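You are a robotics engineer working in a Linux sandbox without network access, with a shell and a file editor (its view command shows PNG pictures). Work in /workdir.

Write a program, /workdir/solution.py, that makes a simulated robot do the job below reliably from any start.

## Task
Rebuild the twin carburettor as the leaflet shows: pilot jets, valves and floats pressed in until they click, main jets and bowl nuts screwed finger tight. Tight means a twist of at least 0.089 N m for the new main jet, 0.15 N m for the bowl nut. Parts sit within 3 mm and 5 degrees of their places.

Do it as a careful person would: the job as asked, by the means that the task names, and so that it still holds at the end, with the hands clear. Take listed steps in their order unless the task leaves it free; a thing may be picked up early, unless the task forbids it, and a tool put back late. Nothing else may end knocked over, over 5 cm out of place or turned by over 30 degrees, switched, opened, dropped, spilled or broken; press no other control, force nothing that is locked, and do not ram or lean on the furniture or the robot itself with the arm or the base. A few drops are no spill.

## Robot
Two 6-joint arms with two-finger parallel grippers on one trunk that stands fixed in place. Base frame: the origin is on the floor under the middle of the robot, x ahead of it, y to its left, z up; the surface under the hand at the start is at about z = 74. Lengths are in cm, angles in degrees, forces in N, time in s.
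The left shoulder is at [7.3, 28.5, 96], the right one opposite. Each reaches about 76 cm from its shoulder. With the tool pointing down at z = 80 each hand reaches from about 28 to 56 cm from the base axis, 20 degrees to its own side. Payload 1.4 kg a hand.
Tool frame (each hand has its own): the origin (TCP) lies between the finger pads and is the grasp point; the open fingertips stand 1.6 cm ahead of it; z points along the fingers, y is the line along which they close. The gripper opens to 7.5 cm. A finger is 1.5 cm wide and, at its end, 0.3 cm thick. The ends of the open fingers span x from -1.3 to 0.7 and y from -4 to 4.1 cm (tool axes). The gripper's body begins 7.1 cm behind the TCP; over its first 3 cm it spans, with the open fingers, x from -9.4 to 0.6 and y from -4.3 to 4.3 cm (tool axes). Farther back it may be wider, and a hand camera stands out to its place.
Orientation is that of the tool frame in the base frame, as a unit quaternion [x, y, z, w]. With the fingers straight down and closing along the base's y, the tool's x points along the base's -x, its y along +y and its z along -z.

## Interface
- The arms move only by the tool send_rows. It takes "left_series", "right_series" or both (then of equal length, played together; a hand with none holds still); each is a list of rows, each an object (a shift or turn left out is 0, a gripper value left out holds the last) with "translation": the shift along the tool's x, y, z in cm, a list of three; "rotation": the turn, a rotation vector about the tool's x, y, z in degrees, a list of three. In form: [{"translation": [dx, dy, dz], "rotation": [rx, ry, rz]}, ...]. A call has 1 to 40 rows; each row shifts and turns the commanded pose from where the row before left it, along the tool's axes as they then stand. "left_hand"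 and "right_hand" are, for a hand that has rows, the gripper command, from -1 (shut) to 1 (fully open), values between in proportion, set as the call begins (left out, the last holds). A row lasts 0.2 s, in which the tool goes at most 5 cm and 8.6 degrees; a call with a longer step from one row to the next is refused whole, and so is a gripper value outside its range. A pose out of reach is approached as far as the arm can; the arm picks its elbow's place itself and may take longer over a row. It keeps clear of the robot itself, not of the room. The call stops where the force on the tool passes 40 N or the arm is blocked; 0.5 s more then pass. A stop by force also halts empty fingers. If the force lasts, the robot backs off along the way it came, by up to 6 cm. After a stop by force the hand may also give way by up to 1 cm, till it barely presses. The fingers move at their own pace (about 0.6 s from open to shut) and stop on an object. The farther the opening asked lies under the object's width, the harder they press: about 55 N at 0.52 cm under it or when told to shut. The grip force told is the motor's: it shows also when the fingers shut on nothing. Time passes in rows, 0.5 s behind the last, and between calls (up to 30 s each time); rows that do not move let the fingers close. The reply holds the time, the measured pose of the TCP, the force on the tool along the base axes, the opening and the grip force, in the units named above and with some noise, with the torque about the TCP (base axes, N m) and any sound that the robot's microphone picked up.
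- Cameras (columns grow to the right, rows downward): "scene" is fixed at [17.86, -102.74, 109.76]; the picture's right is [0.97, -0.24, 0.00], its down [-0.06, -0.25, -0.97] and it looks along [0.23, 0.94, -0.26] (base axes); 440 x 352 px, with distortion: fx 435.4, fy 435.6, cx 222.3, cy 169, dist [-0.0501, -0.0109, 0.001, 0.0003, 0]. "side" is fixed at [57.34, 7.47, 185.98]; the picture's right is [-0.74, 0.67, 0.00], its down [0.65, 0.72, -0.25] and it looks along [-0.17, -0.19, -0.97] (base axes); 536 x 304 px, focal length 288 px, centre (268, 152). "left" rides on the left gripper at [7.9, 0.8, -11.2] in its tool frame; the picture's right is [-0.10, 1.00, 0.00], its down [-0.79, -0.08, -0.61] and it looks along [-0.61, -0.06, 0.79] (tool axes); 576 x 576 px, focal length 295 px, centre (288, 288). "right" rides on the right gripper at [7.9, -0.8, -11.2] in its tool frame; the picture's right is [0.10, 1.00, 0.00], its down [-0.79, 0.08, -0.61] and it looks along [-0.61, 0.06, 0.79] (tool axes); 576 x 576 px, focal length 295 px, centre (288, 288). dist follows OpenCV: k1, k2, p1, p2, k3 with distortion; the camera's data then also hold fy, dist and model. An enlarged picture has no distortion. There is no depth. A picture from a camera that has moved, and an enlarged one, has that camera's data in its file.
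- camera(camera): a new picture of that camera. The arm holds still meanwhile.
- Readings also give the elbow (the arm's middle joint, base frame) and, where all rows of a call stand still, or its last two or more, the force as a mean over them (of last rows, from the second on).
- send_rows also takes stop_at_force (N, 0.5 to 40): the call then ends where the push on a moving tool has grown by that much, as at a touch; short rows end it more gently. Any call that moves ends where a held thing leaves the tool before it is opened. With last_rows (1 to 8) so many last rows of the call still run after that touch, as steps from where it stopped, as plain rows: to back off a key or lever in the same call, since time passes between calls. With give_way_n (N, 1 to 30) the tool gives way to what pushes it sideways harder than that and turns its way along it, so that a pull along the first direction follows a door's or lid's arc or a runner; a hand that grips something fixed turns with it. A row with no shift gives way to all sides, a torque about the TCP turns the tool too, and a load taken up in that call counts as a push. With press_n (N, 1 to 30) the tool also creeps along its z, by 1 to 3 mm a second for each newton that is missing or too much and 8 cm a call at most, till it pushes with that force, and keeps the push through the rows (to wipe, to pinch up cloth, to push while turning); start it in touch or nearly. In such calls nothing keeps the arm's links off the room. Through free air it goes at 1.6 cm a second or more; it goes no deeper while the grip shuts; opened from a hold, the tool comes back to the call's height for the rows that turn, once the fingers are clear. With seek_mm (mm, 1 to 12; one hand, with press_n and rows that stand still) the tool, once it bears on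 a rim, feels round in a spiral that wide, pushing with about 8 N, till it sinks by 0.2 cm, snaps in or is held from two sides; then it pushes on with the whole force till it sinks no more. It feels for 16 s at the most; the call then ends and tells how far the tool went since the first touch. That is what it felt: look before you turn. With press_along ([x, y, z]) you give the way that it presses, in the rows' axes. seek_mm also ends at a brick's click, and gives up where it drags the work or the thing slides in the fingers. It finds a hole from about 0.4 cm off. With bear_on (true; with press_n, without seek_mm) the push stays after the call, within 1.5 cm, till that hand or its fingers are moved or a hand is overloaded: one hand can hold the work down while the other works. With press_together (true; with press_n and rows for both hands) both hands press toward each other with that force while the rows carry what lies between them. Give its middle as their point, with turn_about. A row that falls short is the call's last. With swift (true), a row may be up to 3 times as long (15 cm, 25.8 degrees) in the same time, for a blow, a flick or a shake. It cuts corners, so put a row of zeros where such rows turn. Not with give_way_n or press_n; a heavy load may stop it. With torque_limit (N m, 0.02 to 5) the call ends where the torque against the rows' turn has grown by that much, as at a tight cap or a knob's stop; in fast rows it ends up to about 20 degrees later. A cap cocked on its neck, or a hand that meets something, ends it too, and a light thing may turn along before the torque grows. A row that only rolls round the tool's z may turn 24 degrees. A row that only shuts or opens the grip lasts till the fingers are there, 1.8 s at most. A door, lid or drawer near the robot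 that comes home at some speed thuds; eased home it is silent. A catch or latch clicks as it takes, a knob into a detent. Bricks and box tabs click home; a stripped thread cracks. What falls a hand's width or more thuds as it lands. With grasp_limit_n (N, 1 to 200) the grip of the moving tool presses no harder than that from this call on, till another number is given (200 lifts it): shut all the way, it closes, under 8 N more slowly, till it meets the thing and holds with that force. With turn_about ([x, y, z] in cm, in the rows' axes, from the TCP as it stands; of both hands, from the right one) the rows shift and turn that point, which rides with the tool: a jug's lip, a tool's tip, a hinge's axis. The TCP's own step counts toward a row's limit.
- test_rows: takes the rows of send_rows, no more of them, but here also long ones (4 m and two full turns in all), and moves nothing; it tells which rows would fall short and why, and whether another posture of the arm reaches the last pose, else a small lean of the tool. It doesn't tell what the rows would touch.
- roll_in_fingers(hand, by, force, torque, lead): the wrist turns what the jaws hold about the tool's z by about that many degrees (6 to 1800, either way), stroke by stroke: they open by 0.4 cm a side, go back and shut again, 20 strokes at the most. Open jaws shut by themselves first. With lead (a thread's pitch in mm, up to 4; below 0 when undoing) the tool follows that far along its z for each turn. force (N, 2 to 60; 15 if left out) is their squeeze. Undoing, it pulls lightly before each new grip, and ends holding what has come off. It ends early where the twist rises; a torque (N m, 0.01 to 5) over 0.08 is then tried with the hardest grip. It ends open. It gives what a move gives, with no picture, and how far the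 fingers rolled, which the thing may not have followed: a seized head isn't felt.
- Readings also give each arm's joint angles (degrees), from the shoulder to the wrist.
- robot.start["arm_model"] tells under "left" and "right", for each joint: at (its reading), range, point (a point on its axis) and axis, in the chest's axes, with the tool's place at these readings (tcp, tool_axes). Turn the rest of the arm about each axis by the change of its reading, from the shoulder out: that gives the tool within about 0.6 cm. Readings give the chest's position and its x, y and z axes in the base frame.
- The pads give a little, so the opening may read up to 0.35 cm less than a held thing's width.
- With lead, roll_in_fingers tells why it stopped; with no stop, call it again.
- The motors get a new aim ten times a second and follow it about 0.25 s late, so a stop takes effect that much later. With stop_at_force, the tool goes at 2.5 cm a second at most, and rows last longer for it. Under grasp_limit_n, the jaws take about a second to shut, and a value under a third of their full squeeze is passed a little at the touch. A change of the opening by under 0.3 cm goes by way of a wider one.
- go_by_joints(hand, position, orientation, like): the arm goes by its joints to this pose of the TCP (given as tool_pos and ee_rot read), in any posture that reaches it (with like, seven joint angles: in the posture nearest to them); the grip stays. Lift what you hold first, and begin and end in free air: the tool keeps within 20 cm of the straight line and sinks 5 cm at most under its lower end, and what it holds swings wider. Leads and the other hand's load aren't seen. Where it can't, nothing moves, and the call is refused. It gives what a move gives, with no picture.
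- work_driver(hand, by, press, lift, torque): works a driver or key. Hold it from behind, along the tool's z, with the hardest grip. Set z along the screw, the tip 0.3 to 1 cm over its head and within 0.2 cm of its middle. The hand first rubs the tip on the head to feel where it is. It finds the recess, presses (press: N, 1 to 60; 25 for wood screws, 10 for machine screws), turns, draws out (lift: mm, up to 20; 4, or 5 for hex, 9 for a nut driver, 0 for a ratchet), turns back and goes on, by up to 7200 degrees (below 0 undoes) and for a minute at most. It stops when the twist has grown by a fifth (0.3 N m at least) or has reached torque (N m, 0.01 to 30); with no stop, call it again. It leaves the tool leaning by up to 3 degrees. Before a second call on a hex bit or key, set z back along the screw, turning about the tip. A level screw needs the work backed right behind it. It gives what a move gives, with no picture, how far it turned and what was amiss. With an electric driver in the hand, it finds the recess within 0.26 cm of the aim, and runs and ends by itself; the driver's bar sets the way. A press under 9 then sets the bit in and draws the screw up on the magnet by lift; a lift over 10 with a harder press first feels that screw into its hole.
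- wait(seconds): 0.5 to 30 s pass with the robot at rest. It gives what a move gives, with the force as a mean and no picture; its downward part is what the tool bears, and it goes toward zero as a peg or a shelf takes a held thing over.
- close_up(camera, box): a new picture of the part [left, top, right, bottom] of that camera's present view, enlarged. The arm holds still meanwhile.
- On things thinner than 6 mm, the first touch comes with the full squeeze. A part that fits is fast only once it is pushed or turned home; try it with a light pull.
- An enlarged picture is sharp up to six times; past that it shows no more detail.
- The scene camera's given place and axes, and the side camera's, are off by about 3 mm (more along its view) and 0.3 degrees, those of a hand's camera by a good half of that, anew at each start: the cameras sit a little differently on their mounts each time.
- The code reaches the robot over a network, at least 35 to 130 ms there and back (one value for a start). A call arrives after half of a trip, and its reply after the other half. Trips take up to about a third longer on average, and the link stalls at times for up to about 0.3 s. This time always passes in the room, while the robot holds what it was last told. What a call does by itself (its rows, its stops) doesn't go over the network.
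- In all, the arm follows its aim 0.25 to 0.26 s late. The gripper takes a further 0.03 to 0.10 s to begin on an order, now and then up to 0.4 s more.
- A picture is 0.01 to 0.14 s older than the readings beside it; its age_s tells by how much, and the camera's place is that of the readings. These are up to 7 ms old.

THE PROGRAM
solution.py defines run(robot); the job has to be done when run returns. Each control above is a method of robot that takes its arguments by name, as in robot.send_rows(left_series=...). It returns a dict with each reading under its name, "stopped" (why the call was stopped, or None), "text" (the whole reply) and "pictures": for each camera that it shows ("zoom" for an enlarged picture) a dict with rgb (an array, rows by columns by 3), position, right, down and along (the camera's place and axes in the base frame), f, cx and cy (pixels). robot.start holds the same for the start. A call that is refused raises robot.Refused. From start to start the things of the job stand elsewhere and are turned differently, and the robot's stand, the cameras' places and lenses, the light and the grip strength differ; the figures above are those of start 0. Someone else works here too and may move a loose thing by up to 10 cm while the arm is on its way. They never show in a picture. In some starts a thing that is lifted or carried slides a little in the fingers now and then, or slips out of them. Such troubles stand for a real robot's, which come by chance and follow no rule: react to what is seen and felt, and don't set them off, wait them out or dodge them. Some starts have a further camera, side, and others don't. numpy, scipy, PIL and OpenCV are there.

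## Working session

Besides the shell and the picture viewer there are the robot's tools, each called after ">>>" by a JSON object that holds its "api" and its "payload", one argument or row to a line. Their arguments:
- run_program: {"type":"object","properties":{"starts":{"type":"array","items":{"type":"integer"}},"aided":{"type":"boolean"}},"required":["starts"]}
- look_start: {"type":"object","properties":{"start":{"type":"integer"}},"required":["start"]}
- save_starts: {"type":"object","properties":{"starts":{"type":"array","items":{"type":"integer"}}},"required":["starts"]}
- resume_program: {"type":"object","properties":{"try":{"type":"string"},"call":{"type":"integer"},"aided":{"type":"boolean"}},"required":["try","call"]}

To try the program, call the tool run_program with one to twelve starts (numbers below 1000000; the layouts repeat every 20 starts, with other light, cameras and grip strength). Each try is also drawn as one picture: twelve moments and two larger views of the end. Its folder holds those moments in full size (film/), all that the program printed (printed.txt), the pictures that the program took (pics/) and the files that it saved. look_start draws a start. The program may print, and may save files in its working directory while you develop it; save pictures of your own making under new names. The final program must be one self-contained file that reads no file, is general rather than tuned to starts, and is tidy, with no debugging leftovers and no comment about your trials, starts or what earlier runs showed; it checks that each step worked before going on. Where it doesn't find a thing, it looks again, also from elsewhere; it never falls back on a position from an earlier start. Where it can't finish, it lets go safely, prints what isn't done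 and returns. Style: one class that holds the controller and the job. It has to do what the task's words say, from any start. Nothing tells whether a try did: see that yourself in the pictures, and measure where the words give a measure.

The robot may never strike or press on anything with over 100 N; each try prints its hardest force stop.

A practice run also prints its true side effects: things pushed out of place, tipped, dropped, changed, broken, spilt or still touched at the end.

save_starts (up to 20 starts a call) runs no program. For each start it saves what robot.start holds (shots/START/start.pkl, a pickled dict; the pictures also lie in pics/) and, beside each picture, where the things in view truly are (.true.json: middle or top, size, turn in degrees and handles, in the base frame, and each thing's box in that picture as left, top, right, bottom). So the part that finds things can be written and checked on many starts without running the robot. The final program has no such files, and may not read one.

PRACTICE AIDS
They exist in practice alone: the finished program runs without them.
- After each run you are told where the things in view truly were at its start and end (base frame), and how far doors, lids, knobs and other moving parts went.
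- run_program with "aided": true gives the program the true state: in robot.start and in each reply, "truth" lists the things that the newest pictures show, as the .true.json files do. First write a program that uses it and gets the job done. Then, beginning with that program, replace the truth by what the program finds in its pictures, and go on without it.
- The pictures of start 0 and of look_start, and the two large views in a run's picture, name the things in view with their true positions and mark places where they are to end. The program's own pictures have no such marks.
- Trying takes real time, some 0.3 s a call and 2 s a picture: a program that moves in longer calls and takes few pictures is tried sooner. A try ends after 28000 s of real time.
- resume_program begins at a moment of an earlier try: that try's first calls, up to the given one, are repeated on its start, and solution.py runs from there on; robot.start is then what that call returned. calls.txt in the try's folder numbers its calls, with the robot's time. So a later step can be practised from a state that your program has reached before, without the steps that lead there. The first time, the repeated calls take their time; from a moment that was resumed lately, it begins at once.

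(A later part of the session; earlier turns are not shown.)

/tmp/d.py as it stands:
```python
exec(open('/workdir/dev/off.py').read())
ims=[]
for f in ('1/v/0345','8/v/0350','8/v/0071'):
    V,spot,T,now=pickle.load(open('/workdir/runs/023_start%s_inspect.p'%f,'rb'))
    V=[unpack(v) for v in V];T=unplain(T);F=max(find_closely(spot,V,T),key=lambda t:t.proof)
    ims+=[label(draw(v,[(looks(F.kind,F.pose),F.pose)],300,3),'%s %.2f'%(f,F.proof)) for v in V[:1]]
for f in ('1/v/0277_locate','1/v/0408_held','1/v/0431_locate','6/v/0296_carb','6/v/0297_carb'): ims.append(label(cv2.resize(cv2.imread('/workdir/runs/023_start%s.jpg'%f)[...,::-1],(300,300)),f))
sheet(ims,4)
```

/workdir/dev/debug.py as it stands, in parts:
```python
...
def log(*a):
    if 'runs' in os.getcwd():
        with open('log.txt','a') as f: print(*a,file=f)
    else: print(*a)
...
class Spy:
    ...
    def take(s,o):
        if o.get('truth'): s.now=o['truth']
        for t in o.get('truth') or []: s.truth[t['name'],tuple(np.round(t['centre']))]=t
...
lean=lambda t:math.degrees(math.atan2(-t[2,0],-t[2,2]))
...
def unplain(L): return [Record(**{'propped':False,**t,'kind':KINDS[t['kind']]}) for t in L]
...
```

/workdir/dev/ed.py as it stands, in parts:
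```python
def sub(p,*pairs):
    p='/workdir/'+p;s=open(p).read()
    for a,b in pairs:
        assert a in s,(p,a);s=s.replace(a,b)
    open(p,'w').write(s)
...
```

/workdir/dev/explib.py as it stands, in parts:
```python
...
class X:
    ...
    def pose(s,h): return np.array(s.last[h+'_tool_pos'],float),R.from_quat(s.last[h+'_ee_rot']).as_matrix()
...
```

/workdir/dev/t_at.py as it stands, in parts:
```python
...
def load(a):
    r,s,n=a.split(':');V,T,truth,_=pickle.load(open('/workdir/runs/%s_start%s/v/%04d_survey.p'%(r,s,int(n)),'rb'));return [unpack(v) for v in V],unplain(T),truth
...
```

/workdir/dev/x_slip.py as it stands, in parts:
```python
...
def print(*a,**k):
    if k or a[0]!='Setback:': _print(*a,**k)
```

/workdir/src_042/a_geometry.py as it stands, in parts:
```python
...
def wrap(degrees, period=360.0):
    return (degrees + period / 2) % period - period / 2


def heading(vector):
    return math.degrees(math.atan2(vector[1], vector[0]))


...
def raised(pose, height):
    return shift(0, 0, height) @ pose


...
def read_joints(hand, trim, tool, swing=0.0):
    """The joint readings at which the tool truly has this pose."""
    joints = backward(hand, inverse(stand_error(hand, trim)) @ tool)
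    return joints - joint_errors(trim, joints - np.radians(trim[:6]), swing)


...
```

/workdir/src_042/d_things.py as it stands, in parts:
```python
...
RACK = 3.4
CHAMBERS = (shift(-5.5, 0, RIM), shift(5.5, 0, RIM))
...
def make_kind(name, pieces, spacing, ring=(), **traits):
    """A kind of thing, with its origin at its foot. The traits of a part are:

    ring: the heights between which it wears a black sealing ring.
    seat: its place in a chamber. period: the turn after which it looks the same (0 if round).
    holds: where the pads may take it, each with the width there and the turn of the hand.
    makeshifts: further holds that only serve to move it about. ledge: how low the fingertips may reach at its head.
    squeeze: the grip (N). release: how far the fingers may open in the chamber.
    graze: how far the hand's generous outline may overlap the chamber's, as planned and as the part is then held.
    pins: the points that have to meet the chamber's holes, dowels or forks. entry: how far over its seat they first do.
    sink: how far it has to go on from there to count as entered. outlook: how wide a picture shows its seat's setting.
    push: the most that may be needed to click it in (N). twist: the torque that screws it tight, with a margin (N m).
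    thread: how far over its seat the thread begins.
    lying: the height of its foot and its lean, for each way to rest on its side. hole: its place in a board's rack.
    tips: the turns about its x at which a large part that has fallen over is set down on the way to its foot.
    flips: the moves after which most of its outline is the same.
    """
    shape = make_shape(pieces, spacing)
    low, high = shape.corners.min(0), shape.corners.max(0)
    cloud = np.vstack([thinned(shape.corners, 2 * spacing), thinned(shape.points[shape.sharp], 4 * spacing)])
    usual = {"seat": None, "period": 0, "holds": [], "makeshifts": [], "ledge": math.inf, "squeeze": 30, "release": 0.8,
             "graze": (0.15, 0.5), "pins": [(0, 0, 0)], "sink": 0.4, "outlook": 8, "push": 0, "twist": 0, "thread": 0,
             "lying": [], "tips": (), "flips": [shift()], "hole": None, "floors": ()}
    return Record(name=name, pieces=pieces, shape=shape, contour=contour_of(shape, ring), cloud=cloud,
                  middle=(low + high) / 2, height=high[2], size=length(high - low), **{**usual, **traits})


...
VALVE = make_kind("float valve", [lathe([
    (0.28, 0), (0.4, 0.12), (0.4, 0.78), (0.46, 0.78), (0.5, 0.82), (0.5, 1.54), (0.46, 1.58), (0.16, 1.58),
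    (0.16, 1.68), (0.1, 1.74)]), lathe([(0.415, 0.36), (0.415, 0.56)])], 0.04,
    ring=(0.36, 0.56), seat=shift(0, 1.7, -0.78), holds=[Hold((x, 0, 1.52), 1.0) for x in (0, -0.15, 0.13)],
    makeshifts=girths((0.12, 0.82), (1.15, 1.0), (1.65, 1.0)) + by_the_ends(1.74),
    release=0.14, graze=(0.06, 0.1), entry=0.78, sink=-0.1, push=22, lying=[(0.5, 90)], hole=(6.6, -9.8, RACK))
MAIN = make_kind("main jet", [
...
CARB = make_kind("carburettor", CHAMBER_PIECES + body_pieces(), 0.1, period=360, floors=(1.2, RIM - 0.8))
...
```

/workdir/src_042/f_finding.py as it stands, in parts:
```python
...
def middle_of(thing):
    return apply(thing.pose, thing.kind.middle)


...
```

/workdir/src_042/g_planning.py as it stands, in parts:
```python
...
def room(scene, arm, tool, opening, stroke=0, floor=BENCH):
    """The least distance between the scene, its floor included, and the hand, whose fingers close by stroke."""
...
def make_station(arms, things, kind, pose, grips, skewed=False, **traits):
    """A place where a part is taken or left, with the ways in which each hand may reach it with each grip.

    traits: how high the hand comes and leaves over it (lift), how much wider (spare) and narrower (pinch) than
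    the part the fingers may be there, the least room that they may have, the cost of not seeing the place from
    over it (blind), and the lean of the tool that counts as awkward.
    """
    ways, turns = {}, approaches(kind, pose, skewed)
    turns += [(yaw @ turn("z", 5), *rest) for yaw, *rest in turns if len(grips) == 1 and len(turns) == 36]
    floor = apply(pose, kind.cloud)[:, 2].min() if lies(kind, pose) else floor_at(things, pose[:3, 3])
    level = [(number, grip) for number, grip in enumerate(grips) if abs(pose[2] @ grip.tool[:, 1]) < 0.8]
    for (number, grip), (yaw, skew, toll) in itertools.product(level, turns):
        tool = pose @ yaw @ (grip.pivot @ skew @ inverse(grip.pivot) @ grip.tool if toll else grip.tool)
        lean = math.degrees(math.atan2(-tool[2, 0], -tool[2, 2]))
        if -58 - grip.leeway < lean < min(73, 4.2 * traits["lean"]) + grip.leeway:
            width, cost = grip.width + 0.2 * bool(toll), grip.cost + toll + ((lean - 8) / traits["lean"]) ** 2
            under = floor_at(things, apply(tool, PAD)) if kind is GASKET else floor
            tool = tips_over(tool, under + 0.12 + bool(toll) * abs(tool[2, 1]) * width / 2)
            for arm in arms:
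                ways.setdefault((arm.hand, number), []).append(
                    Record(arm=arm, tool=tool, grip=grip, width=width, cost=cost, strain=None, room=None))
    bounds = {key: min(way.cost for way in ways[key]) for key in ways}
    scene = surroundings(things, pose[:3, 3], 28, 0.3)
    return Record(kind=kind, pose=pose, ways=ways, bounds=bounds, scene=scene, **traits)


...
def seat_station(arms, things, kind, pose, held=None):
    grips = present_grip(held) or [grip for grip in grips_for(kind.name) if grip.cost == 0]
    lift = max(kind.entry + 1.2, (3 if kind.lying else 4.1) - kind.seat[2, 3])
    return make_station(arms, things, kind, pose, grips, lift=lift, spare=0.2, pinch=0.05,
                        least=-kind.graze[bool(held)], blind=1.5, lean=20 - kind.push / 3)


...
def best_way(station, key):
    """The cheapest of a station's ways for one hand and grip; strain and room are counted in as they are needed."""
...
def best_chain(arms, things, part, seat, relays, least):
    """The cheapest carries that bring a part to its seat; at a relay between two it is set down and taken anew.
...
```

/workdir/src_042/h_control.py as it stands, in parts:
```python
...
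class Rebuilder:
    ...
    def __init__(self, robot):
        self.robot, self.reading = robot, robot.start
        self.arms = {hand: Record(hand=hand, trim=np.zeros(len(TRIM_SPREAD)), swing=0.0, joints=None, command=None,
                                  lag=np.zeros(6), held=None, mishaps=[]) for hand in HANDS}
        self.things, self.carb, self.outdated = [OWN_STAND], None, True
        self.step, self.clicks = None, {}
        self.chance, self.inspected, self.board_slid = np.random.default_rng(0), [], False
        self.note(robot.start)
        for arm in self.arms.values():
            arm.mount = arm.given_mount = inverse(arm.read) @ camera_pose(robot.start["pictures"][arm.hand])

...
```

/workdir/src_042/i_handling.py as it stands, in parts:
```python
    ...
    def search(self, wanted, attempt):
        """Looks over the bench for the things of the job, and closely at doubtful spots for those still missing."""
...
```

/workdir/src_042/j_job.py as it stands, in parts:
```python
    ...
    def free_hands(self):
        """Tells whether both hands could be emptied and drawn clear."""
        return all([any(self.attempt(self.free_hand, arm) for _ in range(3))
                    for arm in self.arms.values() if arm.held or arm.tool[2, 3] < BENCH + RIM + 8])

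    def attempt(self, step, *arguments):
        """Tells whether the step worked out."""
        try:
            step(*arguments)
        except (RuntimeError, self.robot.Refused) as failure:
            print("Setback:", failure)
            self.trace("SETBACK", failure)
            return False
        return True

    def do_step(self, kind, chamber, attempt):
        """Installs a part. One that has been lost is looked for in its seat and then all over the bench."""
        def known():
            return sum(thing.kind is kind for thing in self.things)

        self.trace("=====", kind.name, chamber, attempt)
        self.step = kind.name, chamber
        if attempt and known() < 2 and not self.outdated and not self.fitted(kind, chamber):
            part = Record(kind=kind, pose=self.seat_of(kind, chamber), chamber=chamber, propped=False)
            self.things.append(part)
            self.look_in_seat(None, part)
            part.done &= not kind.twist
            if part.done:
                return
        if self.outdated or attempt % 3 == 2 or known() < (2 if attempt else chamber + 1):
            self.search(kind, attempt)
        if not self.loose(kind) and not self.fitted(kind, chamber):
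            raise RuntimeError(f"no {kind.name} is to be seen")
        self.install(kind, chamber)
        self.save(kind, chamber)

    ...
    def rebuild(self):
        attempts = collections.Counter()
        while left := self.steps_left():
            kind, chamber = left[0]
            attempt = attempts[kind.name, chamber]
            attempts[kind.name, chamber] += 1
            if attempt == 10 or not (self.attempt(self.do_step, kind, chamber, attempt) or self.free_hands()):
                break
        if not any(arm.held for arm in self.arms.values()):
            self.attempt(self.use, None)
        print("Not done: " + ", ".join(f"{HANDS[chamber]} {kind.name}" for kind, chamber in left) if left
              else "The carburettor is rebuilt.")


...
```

View /workdir/pics/m.jpg

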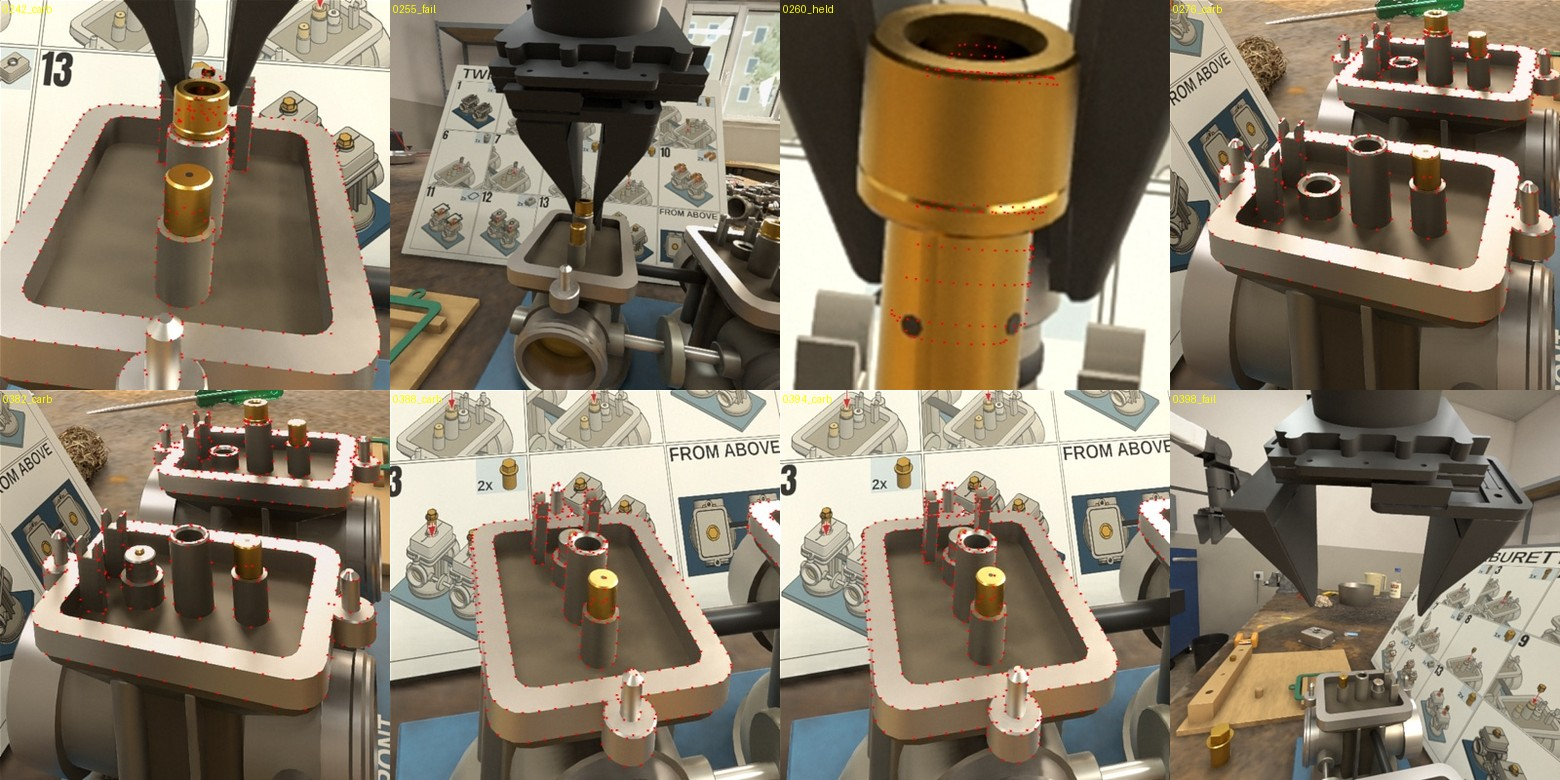

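```bash
cd /workdir && cat > dev/valves.py <<'E'
import glob,re,sys
R=[]
for f in sorted(glob.glob('runs/0[234]*_start*/log.txt')):
    k=None;cur=None
    if f[5:8]<sys.argv[2]:continue
    for l in open(f):
        m=re.search(r'===== (.*) (\d) \d',l)
        if m:k=m.group(1);ch=m.group(2);cur=None
        if k!=sys.argv[1]:continue
        if 'PLAN' in l and '@' in l:
            m=re.findall(r'\[(\w) \S+>(\S+)/(\S+) c(\d+)',l)[-1];cur=dict(run=f[5:8]+':'+f.split('start')[1].split('/')[0]+':'+ch,hand=m[0],lean=float(m[1]),room=float(m[2]),res='',F=0,b=9,grip='',dx='');R.append(cur)
        if not cur:continue
        m=re.search(r'shut \S+ \S+ (.*)',l)
        if m:cur['grip']=re.sub(' +',' ',m.group(1))
        m=re.search(r'bring \S+ (\S+)',l)
        if m:cur['b']=float(m.group(1))
        m=re.search(r'press (\d+) (\[.*?\])',l)
        if m:cur['F']=int(m.group(1));cur['dx']=m.group(2)
        if 'snap' in l:cur['res']+='S'
        if 'pop' in l:cur['res']+='p'
        if 'SETBACK' in l:cur['res']+=' '+l.split('SETBACK')[1][:45].strip()
        if 'rose' in l:cur['res']+='r'
R=[r for r in R if r['F']]
for r in sorted(R,key=lambda r:r['b']):
    if r['b']<.03 or r['res']!='Sr' or r['F']>13: print(*r.values())
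print(len(R))
E
python dev/valves.py "float valve" 028
```

```text
037:66:1 r 25.0 0.01 Sr 10 -0.07 [-0.25 -0. 1.66] [-0.13  0.01]
042:203:0 r 35.0 -0.03 Sr 10 -0.06 [-0.18 -0. 1.41] [-0.19  0.03]
037:66:0 r 35.0 -0.03 Sr 19 -0.05 [-0.13 0. 1.53] [-0.62 -0.1 ]
037:77:0 l 25.0 0.0 Sr 13 -0.04 [-0.22 0. 1.41] [-0.21  0.06]
038:63:0 r 35.0 -0.03 Sr 10 -0.04 [-0.16 0. 1.57] [-0.16  0.07]
042:206:0 r 35.0 -0.03  stopped in row 10 (right hand): the arm wasr the float valve did not stay where it was pu 19 -0.04 [-0.14 0. 1.45] [-0.52 -0.15]
037:63:0 r 35.0 -0.03 Sr 22 -0.03 [-0.11 -0. 1.5 ] [-0.09  0.11]
042:206:1 r -30.0 -0.04 Sr 10 -0.03 [ 0.07 -0. 1.59] [ 0.07 -0.23]
038:97:0 l 25.0 0.0 Sr 10 -0.02 [-0.24 -0. 1.53] [-0.17  0.11]
038:97:1 r 25.0 0.0 Sr 10 -0.02 [-0.23 -0. 1.56] [-0.05  0.05]
042:206:0 r 27.0 -0.02 Sr the emulsion tube is not seen in its place 10 -0.02 [-0.06 0. 1.61] [-0.18  0.07]
038:63:1 r 15.0 0.05 Sr 10 -0.01 [ 0.02 -0. 1.38] [-0.1  -0.09]
034:46:0 r 30.0 -0.0 Srr 10 0.0 [-0.09 -0. 1.47] [-0.19 -0.03]
034:57:0 l 25.0 0.04 Sr 10 0.0 [-0.1 0. 1.46] [-0.22 -0.01]
037:72:1 r 10.0 0.07 Sr 10 -0.0 [0.2 0. 1.64] [-0.15 -0.01]
042:209:0 r 22.0 0.06 Sr 10 0.0 [-0. 0. 1.5] [-0.15  0.01]
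034:40:0 r 15.0 0.07 Sr 10 0.01 [ 0.1 -0. 1.56] [-0.09 -0.06]
038:85:0 r 15.0 0.03 Sr 10 0.02 [ 0.17 -0. 1.6 ] [-0.13 -0.02]
039:105:0 r 15.0 0.07 Sr 10 0.02 [-0.09 0. 1.47] [-0.21  0.02]
042:202:1 l 22.0 0.06 Sr 10 0.02 [0.01 0. 1.57] [-0.21  0.06]
034:43:0 r 30.0 -0.0 Srrrrrrrr the fingers jam beside the float valver stopped in row 10 (right hand): the force onr 10 0.03 [ 0.08 -0. 1.56] [-0.16 -0.  ]
68
```

```bash
cd /workdir && cat > dev/t_valve.py <<'E'
exec(open('/workdir/dev/off.py').read())
for a in sys.argv[1:]:
    r,s,ch=a.split(':');d=pickle.load(open(sorted(glob.glob('/workdir/runs/%s_start%s/state_*_pilotjet1.p'%(r,s)))[0],'rb'));arms=[Record(**{**x,'mishaps':[]}) for x in d['arms'].values()];T=unplain(d['things']);carb=[t for t in T if t.kind is CARB][0];k=VALVE
    st=seat_station(arms,T,k,carb.pose@CHAMBERS[int(ch)]@k.seat);W=sorted((best_way(st,key) for key in st.ways),key=lambda w:w.cost);print(a)
    for w in W[:9]:
        if w.cost<999: print('  ',w.arm.hand[0],'lean %.0f x %.2f yaw %.0f cost %.1f strain %.1f room %.3f tight %.3f elbow %.0f'%(lean(w.tool),w.grip.pivot[0,3],wrap(heading(w.tool[:3,1])-heading(carb.pose[:3,1])-90),w.cost,w.strain,w.room,room(st.scene,w.arm,raised(w.tool,-.1),1.2,.34),math.degrees(read_joints(w.arm.hand,w.arm.trim,w.tool)[2])))
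E
python dev/t_valve.py 042:206:0 042:203:0 037:66:0 037:63:0 037:77:0 034:43:0
```

```text
042:206:0
   r lean 27 x -0.15 yaw -0 cost 14.4 strain 1.9 room -0.016 tight -0.057 elbow -52
   r lean 30 x -0.15 yaw -0 cost 15.2 strain 1.0 room -0.026 tight -0.067 elbow -43
   r lean 35 x -0.15 yaw -0 cost 16.8 strain 0.6 room -0.031 tight -0.066 elbow -30
   r lean 40 x 0.00 yaw -0 cost 17.3 strain 0.5 room -0.019 tight -0.063 elbow -21
   r lean 45 x -0.15 yaw 80 cost 19.5 strain 0.7 room -0.032 tight -0.044 elbow -36
   r lean 35 x 0.00 yaw -0 cost 20.1 strain 0.6 room -0.050 tight -0.061 elbow -31
   r lean 40 x -0.15 yaw 80 cost 20.1 strain 1.1 room -0.046 tight -0.059 elbow -45
   r lean 50 x -0.15 yaw 80 cost 21.4 strain 0.7 room -0.026 tight -0.037 elbow -29
   r lean 45 x 0.00 yaw 80 cost 22.6 strain 0.7 room -0.050 tight -0.062 elbow -36
042:203:0
   r lean 25 x -0.15 yaw 0 cost 12.4 strain 2.1 room 0.007 tight -0.033 elbow -54
   r lean 27 x -0.15 yaw 0 cost 13.3 strain 1.1 room -0.012 tight -0.058 elbow -45
   r lean 30 x -0.15 yaw 0 cost 15.0 strain 0.8 room -0.026 tight -0.067 elbow -38
   r lean 35 x -0.15 yaw 0 cost 16.6 strain 0.6 room -0.029 tight -0.065 elbow -27
   r lean 40 x 0.00 yaw 0 cost 17.3 strain 0.5 room -0.019 tight -0.063 elbow -19
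   l lean 40 x 0.00 yaw 0 cost 18.3 strain 1.5 room -0.019 tight -0.063 elbow -50
   r lean 45 x -0.15 yaw 80 cost 19.4 strain 0.5 room -0.033 tight -0.045 elbow -21
   r lean 40 x -0.15 yaw 80 cost 19.8 strain 0.6 room -0.048 tight -0.061 elbow -29
   r lean 35 x 0.00 yaw 0 cost 20.0 strain 0.6 room -0.050 tight -0.061 elbow -28
037:66:0
   r lean 28 x -0.15 yaw -0 cost 13.8 strain 1.5 room -0.013 tight -0.054 elbow -50
   r lean 30 x -0.15 yaw -0 cost 15.2 strain 0.9 room -0.026 tight -0.066 elbow -41
   r lean 35 x -0.15 yaw -0 cost 16.9 strain 0.6 room -0.030 tight -0.065 elbow -29
   r lean 40 x 0.00 yaw -0 cost 17.4 strain 0.5 room -0.019 tight -0.065 elbow -20
   r lean 45 x -0.15 yaw 80 cost 19.6 strain 0.7 room -0.033 tight -0.045 elbow -34
   r lean 40 x -0.15 yaw 80 cost 20.2 strain 1.0 room -0.048 tight -0.061 elbow -43
   r lean 35 x 0.00 yaw -0 cost 20.2 strain 0.6 room -0.050 tight -0.061 elbow -30
   r lean 50 x -0.15 yaw 80 cost 21.3 strain 0.7 room -0.026 tight -0.036 elbow -27
   r lean 45 x 0.00 yaw 80 cost 22.7 strain 0.7 room -0.051 tight -0.063 elbow -35
037:63:0
   r lean 25 x -0.15 yaw -0 cost 12.4 strain 2.2 room 0.008 tight -0.032 elbow -54
   r lean 27 x -0.15 yaw -0 cost 13.1 strain 1.1 room -0.010 tight -0.051 elbow -45
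   r lean 30 x -0.15 yaw -0 cost 15.0 strain 0.8 room -0.026 tight -0.067 elbow -38
   r lean 35 x -0.15 yaw -0 cost 16.8 strain 0.6 room -0.030 tight -0.065 elbow -27
   r lean 40 x 0.00 yaw -0 cost 17.3 strain 0.5 room -0.019 tight -0.065 elbow -19
   l lean 40 x 0.00 yaw -0 cost 18.4 strain 1.6 room -0.019 tight -0.065 elbow -51
   r lean 45 x -0.15 yaw 80 cost 19.5 strain 0.5 room -0.033 tight -0.045 elbow -21
   r lean 40 x -0.15 yaw 80 cost 19.9 strain 0.6 room -0.048 tight -0.061 elbow -29
   r lean 35 x 0.00 yaw -0 cost 20.0 strain 0.6 room -0.050 tight -0.061 elbow -28
037:77:0
   l lean 25 x -0.15 yaw -0 cost 11.5 strain 1.0 room 0.004 tight -0.037 elbow -43
   l lean 22 x -0.15 yaw -0 cost 12.3 strain 2.2 room 0.002 tight 0.002 elbow -54
   l lean 27 x -0.15 yaw -0 cost 13.3 strain 0.7 room -0.017 tight -0.057 elbow -35
   l lean 30 x -0.15 yaw -0 cost 14.8 strain 0.6 room -0.026 tight -0.067 elbow -29
   l lean 35 x -0.15 yaw -0 cost 16.7 strain 0.5 room -0.030 tight -0.065 elbow -18
   l lean 40 x 0.00 yaw -0 cost 17.3 strain 0.5 room -0.019 tight -0.064 elbow -9
   r lean 45 x -0.15 yaw 80 cost 19.5 strain 0.7 room -0.031 tight -0.043 elbow -35
   l lean 35 x 0.00 yaw -0 cost 20.0 strain 0.5 room -0.050 tight -0.061 elbow -18
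   r lean 40 x -0.15 yaw 80 cost 20.5 strain 1.7 room -0.046 tight -0.059 elbow -51
034:43:0
   r lean 25 x -0.15 yaw 0 cost 12.2 strain 1.9 room 0.007 tight -0.035 elbow -52
   r lean 27 x -0.15 yaw 0 cost 13.2 strain 1.1 room -0.012 tight -0.058 elbow -44
   r lean 30 x -0.15 yaw 0 cost 14.7 strain 0.8 room -0.024 tight -0.065 elbow -37
   r lean 35 x -0.15 yaw 0 cost 16.5 strain 0.5 room -0.028 tight -0.066 elbow -27
   r lean 40 x 0.00 yaw 0 cost 17.3 strain 0.5 room -0.019 tight -0.061 elbow -18
   l lean 40 x 0.00 yaw 0 cost 18.2 strain 1.4 room -0.019 tight -0.061 elbow -49
   r lean 45 x -0.15 yaw 80 cost 19.0 strain 0.5 room -0.030 tight -0.042 elbow -21
   r lean 40 x -0.15 yaw 80 cost 19.4 strain 0.6 room -0.046 tight -0.059 elbow -28
   r lean 35 x 0.00 yaw 0 cost 20.0 strain 0.6 room -0.050 tight -0.062 elbow -27
```

```bash
cd /workdir && grep -A4 "===== float valve 0 0" runs/042_start206/log.txt runs/042_start203/log.txt runs/037_start66/log.txt | grep PLAN | cut -c1-200; cat >> dev/t_valve.py <<'E'
    for g in [t for t in T if t.kind is k and t.chamber is None]:
        O=[t for t in T if t is not g];c=best_chain(arms,O,g,st.pose,3,-.15)
        print('  ',middle_of(g).round(1),*['[%s w%.1f %.0f/%.2f>%.0f/%.2f c%.1f %.1f x %.2f]'%(c.hand[0],c.take.width,lean(c.take.tool),c.take.room,lean(c.leave.tool),c.leave.room,c.take.cost,c.leave.cost,c.take.grip.pivot[0,3]) for c in c.carries])
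E
python dev/t_valve.py 042:206:0 042:203:0 | grep -v yaw
```

```text
runs/042_start206/log.txt-222 t403 PLAN [48.8 15.4 75.6] up 1.00 [r 35/1.03>35/-0.03 c20 @[58. -6. 84.]]
runs/042_start203/log.txt-173 t279 PLAN [49.3 14.3 75.6] up 1.00 [r 35/0.57>35/-0.03 c20 @[56.5 -5.9 84.1]]
runs/037_start66/log.txt-561 t1159 PLAN [48.7 15.5 75.6] up 1.00 [r 35/0.94>35/-0.03 c20 @[57.8 -6.1 84.1]]
042:206:0
   [48.8 15.4 75.6] [r w1.0 35/1.03>35/-0.03 c3.2 16.8 x -0.15]
   [ 47.  -49.4  74.8] [r w1.0 28/0.95>27/-0.02 c2.0 14.4 x -0.15]
042:203:0
   [49.3 14.3 75.6] [r w1.0 35/0.57>35/-0.03 c3.5 16.6 x -0.15]
   [ 44.2 -36.8  75.7] [r w1.0 25/1.01>25/0.01 c1.7 12.4 x -0.15]
```

```bash
cd /workdir && python - <<'E'
exec(open('/workdir/dev/ed.py').read())
sub('src/g_planning.py',
('''    over it (blind), and the lean of the tool that counts as awkward.
''','''    over it (blind), the lean of the tool that counts as awkward, and that which is a last resort (slant).
'''),
('''grip.cost + toll + ((lean - 8) / traits["lean"]) ** 2
''','''grip.cost + toll + ((lean - 8) / traits["lean"]) ** 2
            cost += 20 * (abs(lean) > traits.get("slant", 180))
'''),
('lean=20 - kind.push / 3)','lean=20 - kind.push / 3, slant=kind.slant)'))
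sub('src/d_things.py',
('''    pins: the points''','''    slant: the lean of the hand beyond which the fingers pinch the part's neighbour in the chamber too.
    pins: the points'''),
('"lying": [], "tips"','"slant": 180, "lying": [], "tips"'),
('''    release=0.14, graze=(0.06, 0.1), entry=0.78, sink=-0.1, push=22, lying=[(0.5, 90)], hole=(6.6, -9.8, RACK))''',
'''    release=0.14, graze=(0.06, 0.1), slant=31.5, entry=0.78, sink=-0.1, push=22,
    lying=[(0.5, 90)], hole=(6.6, -9.8, RACK))'''))
E
python dev/t_valve.py 042:206:0 042:203:0 | grep -v yaw
python - <<'E'
import glob,re
for f in sorted(glob.glob('/workdir/runs/0[234]*_start*/log.txt')):
    L=open(f).read().split('\n');k=None;shut=None;plan=None
    for i,l in enumerate(L):
        m=re.search(r'===== (.*)',l)
        if m:k=m.group(1)
        m=re.search(r'(\d+) t(\d+) shut',l)
        if m:shut=(int(m.group(1)),int(m.group(2)))
        m=re.search(r'PLAN (\[.*?\])',l)
        if m:plan=m.group(1)
        m=re.search(r'^(\d+) t(\d+) SETBACK stopped in row (\d+).*held thing left',l)
        if m and shut:
            nxt=next((re.search(r'PLAN (\[.*?\] up \S+)',x).group(1) for x in L[i:] if 'PLAN' in x),None)
            print(f.split('/')[3],k,'calls',int(m.group(1))-shut[0],'dt',int(m.group(2))-shut[1],'row',m.group(3),re.sub(' +',' ',f"{plan} {L[i+1].strip()[:30]} -> {nxt}"))
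E
```

```text
042:206:0
   [48.8 15.4 75.6] [l w1.0 10/1.15>10/1.18 c1.1 1.1 x -0.15] [r w1.0 28/1.09>27/-0.02 c1.9 14.4 x -0.15]
   [ 47.  -49.4  74.8] [r w1.0 28/0.95>27/-0.02 c2.0 14.4 x -0.15]
042:203:0
   [49.3 14.3 75.6] [l w1.0 10/0.67>10/1.22 c1.4 1.1 x -0.15] [r w1.0 25/1.13>25/0.01 c1.7 12.4 x -0.15]
   [ 44.2 -36.8  75.7] [r w1.0 25/1.01>25/0.01 c1.7 12.4 x -0.15]
023_start19 main jet 1 0 calls 5 dt 11 row 3 [41.4 21.7 77.6] 690 t1164 ===== main jet 1 1 -> [ 42. -47.6 75.2] up 1.00
023_start5 bowl nut 1 0 calls 2 dt 4 row 9 [ 30.8 -19.3 75.9] # 963 send_rows None ['heard: -> None
026_start15 gasket 0 0 calls 2 dt 4 row 5 [48.5 12.6 75.9] 642 t1052 ===== gasket 0 1 -> [49.3 12.7 75.9] up 1.00
026_start6 bowl nut 0 0 calls 2 dt 3 row 3 [42.1 -0.2 75.8] CRASH Traceback (most recent c -> None
027_start24 gasket 1 0 calls 2 dt 5 row 11 [ 37.2 -36.5 75.8] 835 t1391 ===== gasket 1 1 -> None
033_start18 None calls 2 dt 5 row 8 None 284 t512 FOUND ['bowl nut', 'g -> None
034_start40 float valve 0 0 calls 2 dt 4 row 11 [33.6 2.3 74.8] 441 t755 ===== float valve 0 1 -> [36.7 0.2 74.3] up 0.07
034_start46 gasket 1 0 calls 1 dt 2 row 5 [ 53.2 -41. 75.9] 889 t1376 ===== gasket 1 1 -> [ 53.1 -41. 75.9] up 1.00
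034_start46 bowl 0 0 calls 2 dt 4 row 10 [53.2 30.8 75.7] 1079 t1701 ===== bowl 0 1 -> [56.6 38.2 75.7] up 1.00
034_start52 pilot jet 1 0 calls 2 dt 8 row 27 [ 39.8 -28.5 75. ] 195 t370 ===== pilot jet 1 1 -> None
037_start65 bowl 1 0 calls 1 dt 2 row 5 [ 51.5 -27.3 76.4] at right [ 51.8 -27.2 80. ] l -> [ 51.1 -27.3 76.5] up 1.00
037_start67 bowl nut 1 0 calls 1 dt 2 row 4 [30.1 -1.7 76. ] at right [30.1 -1.6 80.2] lean -> [30.2 -2.1 76. ] up 1.00
037_start67 bowl nut 1 1 calls 1 dt 2 row 4 [30.2 -2.1 76. ] at left [30.3 -2.3 80.2] lean -> [30. -1.4 76. ] up 1.00
037_start69 bowl 0 0 calls 2 dt 4 row 7 [43.9 39.2 75.8] at left [44.5 37.3 91.9] lean -> [46.6 36.6 76.2] up 1.00
037_start69 bowl nut 0 0 calls 2 dt 4 row 8 [39.1 23.1 76.7] at left [40.7 20.4 92.5] lean -> [39.5 23. 76.9] up 1.00
037_start77 float valve 0 0 calls 2 dt 4 row 9 [33.2 27.9 74.9] at left [40.5 24.8 85.9] lean -> [ 31.1 -26.4 74.5] up 0.04
037_start77 main jet 0 0 calls 13 dt 18 row 3 [37.4 30.4 77.6] at left [55. 7.9 88.4] lean -> [ 35.6 -19.7 77.6] up 1.00
037_start77 bowl 1 0 calls 2 dt 5 row 12 [ 37.7 -41.2 75.7] at right [ 48. -30.6 93.9] l -> None
038_start63 bowl 1 0 calls 2 dt 4 row 8 [ 53.3 -29.2 76.4] at right [ 53.7 -23. 91.9] l -> [ 53.5 -29.6 76.4] up 1.00
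038_start69 gasket 0 0 calls 2 dt 6 row 20 [49. 16.3 75.9] at left [46.9 6.1 91.7] lean -> [ 47.8 -32.1 75.9] up 1.00
038_start87 main jet 0 0 calls 3 dt 10 row 1 [26.6 21.4 77.5] at left [40.9 -0.5 89.2] lean -> [ 26.4 -28.6 77.5] up 1.00
038_start92 float valve 0 0 calls 12 dt 14 row 6 [28.6 -3. 74.8] at right [44. -8.3 86.5] lean -> [ 37.5 -40.2 75.7] up 1.00
038_start92 float valve 0 4 calls 15 dt 22 row 23 [33.1 11.6 75.6] at right [ 35.8 -53.9 77.8] l -> [ 37.2 -56. 74.6] up 0.03
039_start101 gasket 1 1 calls 3 dt 10 row 28 [ 47.5 -19.4 77.2] at left [44.8 15.5 79.3] lean -> [47.9 18.1 75.9] up 1.00
039_start101 bowl 1 3 calls 4 dt 7 row 4 [ 38.8 -40.2 75.9] at right [ 40.4 -21.4 82. ] l -> None
041_start122 float 0 1 calls 17 dt 23 row 11 [34.7 0.2 75.2] at right [ 21.8 -44.9 98.6] l -> [ 32.7 -26.9 76. ] up 1.00
041_start125 gasket 1 2 calls 2 dt 7 row 23 [ 52. -24.6 76.5] at right [43. 16.8 84.4] lean -> [ 52.5 -23.9 76.7] up 0.82
041_start131 emulsion tube 1 0 calls 2 dt 4 row 8 [ 23.1 -50.1 75.6] at right [ 34.7 -44. 83.2] l -> [ 25.3 -50.6 74.6] up 0.12
041_start131 float valve 0 2 calls 2 dt 3 row 4 [ 30.8 -49.7 74.5] at right [ 31.6 -49.4 82.3] l -> [ 43.5 -58. 74.6] up 0.05
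041_start131 float valve 0 1 calls 2 dt 4 row 11 [ 30.6 -14.1 74.5] at left [22. 45. 98.8] lean -> None
041_start133 pilot jet 0 0 calls 2 dt 4 row 8 [23.9 12.6 75.1] at left [27.7 10.2 88.8] lean -> [24.6 7.4 75.2] up -1.00
042_start200 gasket 0 0 calls 2 dt 4 row 10 [53.4 9.3 75.9] at left [54.1 8.6 98.2] lean -> [55.8 8.2 75.9] up 1.00
042_start200 bowl nut 0 0 calls 1 dt 2 row 4 [31.7 23.4 76. ] at left [31.9 23.4 80.1] lean -> [ 50.9 -54.4 76. ] up 1.00
042_start205 bowl 1 0 calls 2 dt 3 row 6 [ 51.6 -27.4 76.3] at right [ 51.7 -27.4 90.6] l -> [ 51.7 -27.7 76.3] up 1.00
042_start206 bowl 1 0 calls 2 dt 4 row 8 [ 40.5 -49.3 76.1] at right [ 44.2 -46.5 92.2] l -> [ 41.8 -48.6 76.1] up 0.99
042_start207 bowl 1 0 calls 2 dt 4 row 10 [ 45.9 -24.6 76.5] at right [ 43.4 -19.9 91.9] l -> [ 46.2 -24.6 76.5] up 1.00
042_start207 bowl 1 1 calls 1 dt 2 row 5 [ 46.2 -24.6 76.5] at right [ 46.2 -24.6 80. ] l -> [ 46.1 -24.7 76.5] up 1.00
```

```bash
cd /workdir && python - <<'E'
exec(open('/workdir/dev/ed.py').read())
sub('src/j_job.py',
('except (RuntimeError, self.robot.Refused) as failure:','except (RuntimeError, ValueError, IndexError, cv2.error, self.robot.Refused) as failure:'),
('''            raise RuntimeError(f"no {kind.name} is to be seen")
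''','''            self.vain_searches += 1
            raise RuntimeError(f"no {kind.name} is to be seen")
        self.vain_searches = 0
'''),
('''            if attempt == 10 or not (self.attempt(self.do_step, kind, chamber, attempt) or self.free_hands()):
''','''            hopeless = attempt == 10 or self.vain_searches == 5
            if hopeless or not (self.attempt(self.do_step, kind, chamber, attempt) or self.free_hands()):
'''))
sub('src/h_control.py',('self.step, self.clicks = None, {}','self.step, self.clicks, self.vain_searches = None, {}, 0'))
E
(python dev/smoke.py 3 > /tmp/a.txt 2>&1 &) ; python dev/smoke.py 6 2>&1 | cut -c1-700; cut -c1-500 /tmp/a.txt; python dev/build.py; python dev/lint.py; awk 'length>120{print FNR": "$0}' solution.py; grep -nE "trace|self\.show|self\.save|open\(|pickle|import " solution.py; python -m pyflakes solution.py 2>&1 | head; grep -n "#" solution.py | grep -v -- "-----"; rm -rf src_043; cp -r src src_043; cp solution.py final_043.py
```

```text
FOUND ['emulsion tube'] [[40.2, 2.4, 74.6], [51.0, -11.7, 75.4], [51.0, -10.5, 75.4], [63.3, -4.5, 74.6], [49.8, -19.8, 75.4], [50.4, -2.4, 75.4], [67.8, 18.6, 74.6], [62.4, -21.6, 74.6]]
emulsion [r 51/-0.01>-35/-0.05 c26]; emulsion [r 20/1.50>20/0.05 c5]; pilot je [r 30/1.37>30/0.20 c7]; pilot je [r 20/1.37>20/0.22 c5]; float va [l 10/1.09>10/1.22 c2] [r 28/1.12>28/-0.01 c16]; float va [r 27/1.50>28/-0.01 c16]; float va [r 25/0.92>25/0.01 c12]; main jet [r 30/0.19>30/0.06 c9]; main jet [r 20/0.19>20/0.07 c7]; float [l 45/0.86>45/0.11 c16]; float [r 21/0.90>20/0.18 c7]; gasket [r 40/0.62>40/-0.03 c14]; gasket [r 20/0.61>20/-0.03 c9]; bowl [l 45/1.14>45/0.31 c12]; bowl [r 16/1.50>20/0.37 c5]; bowl nut [r 30/1.50>30/0.24 c6]; bowl nut [r 20/0.50>20/0.26 c5]; The carburettor is rebuilt.
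6 434 calls 233.468691552
FOUND [] []
emulsion [r 30/0.15>30/0.01 c9]; emulsion [r 20/1.50>20/0.05 c5]; pilot je [r 35/1.35>35/0.20 c9]; pilot je [r 10/0.49>10/0.13 c5]; float va [l 10/0.65>10/1.13 c3] [r 25/1.05>25/0.00 c14]; float va [r 25/1.50>25/0.00 c14]; float va [r 15/1.05>15/0.05 c8]; main jet [r 30/0.15>30/0.07 c9]; main jet [r 20/0.17>20/0.08 c7]; float [l 40/0.94>40/0.13 c13]; float [r 10/1.01>10/1.01 c4] [r 20/0.95>20/0.18 c6]; float [r 20/1.50>20/0.18 c6]; gasket [l 40/0.65>40/-0.03 c13]; gasket [r 10/0.84>10/-0.03 c9];
3 444 calls 195.522366399
2414 lines
unused __init__
5:import collections
6:import functools
7:import itertools
8:import math
9:import re
10:from types import SimpleNamespace as Record
12:import cv2
13:import numpy as np
14:from scipy.fft import fft2, ifft2
15:from scipy.spatial.transform import Rotation
python3.13: No module named pyflakes
500:# In tool axes: the middle of the pads, the corners of the fingertips and the camera.
1676:# How far (cm) the arm gives for each N that it bears down, without showing it in its readings.
1679:# Poses of the left tool as x, y, z, yaw and pitch; the right one mirrors them.
```

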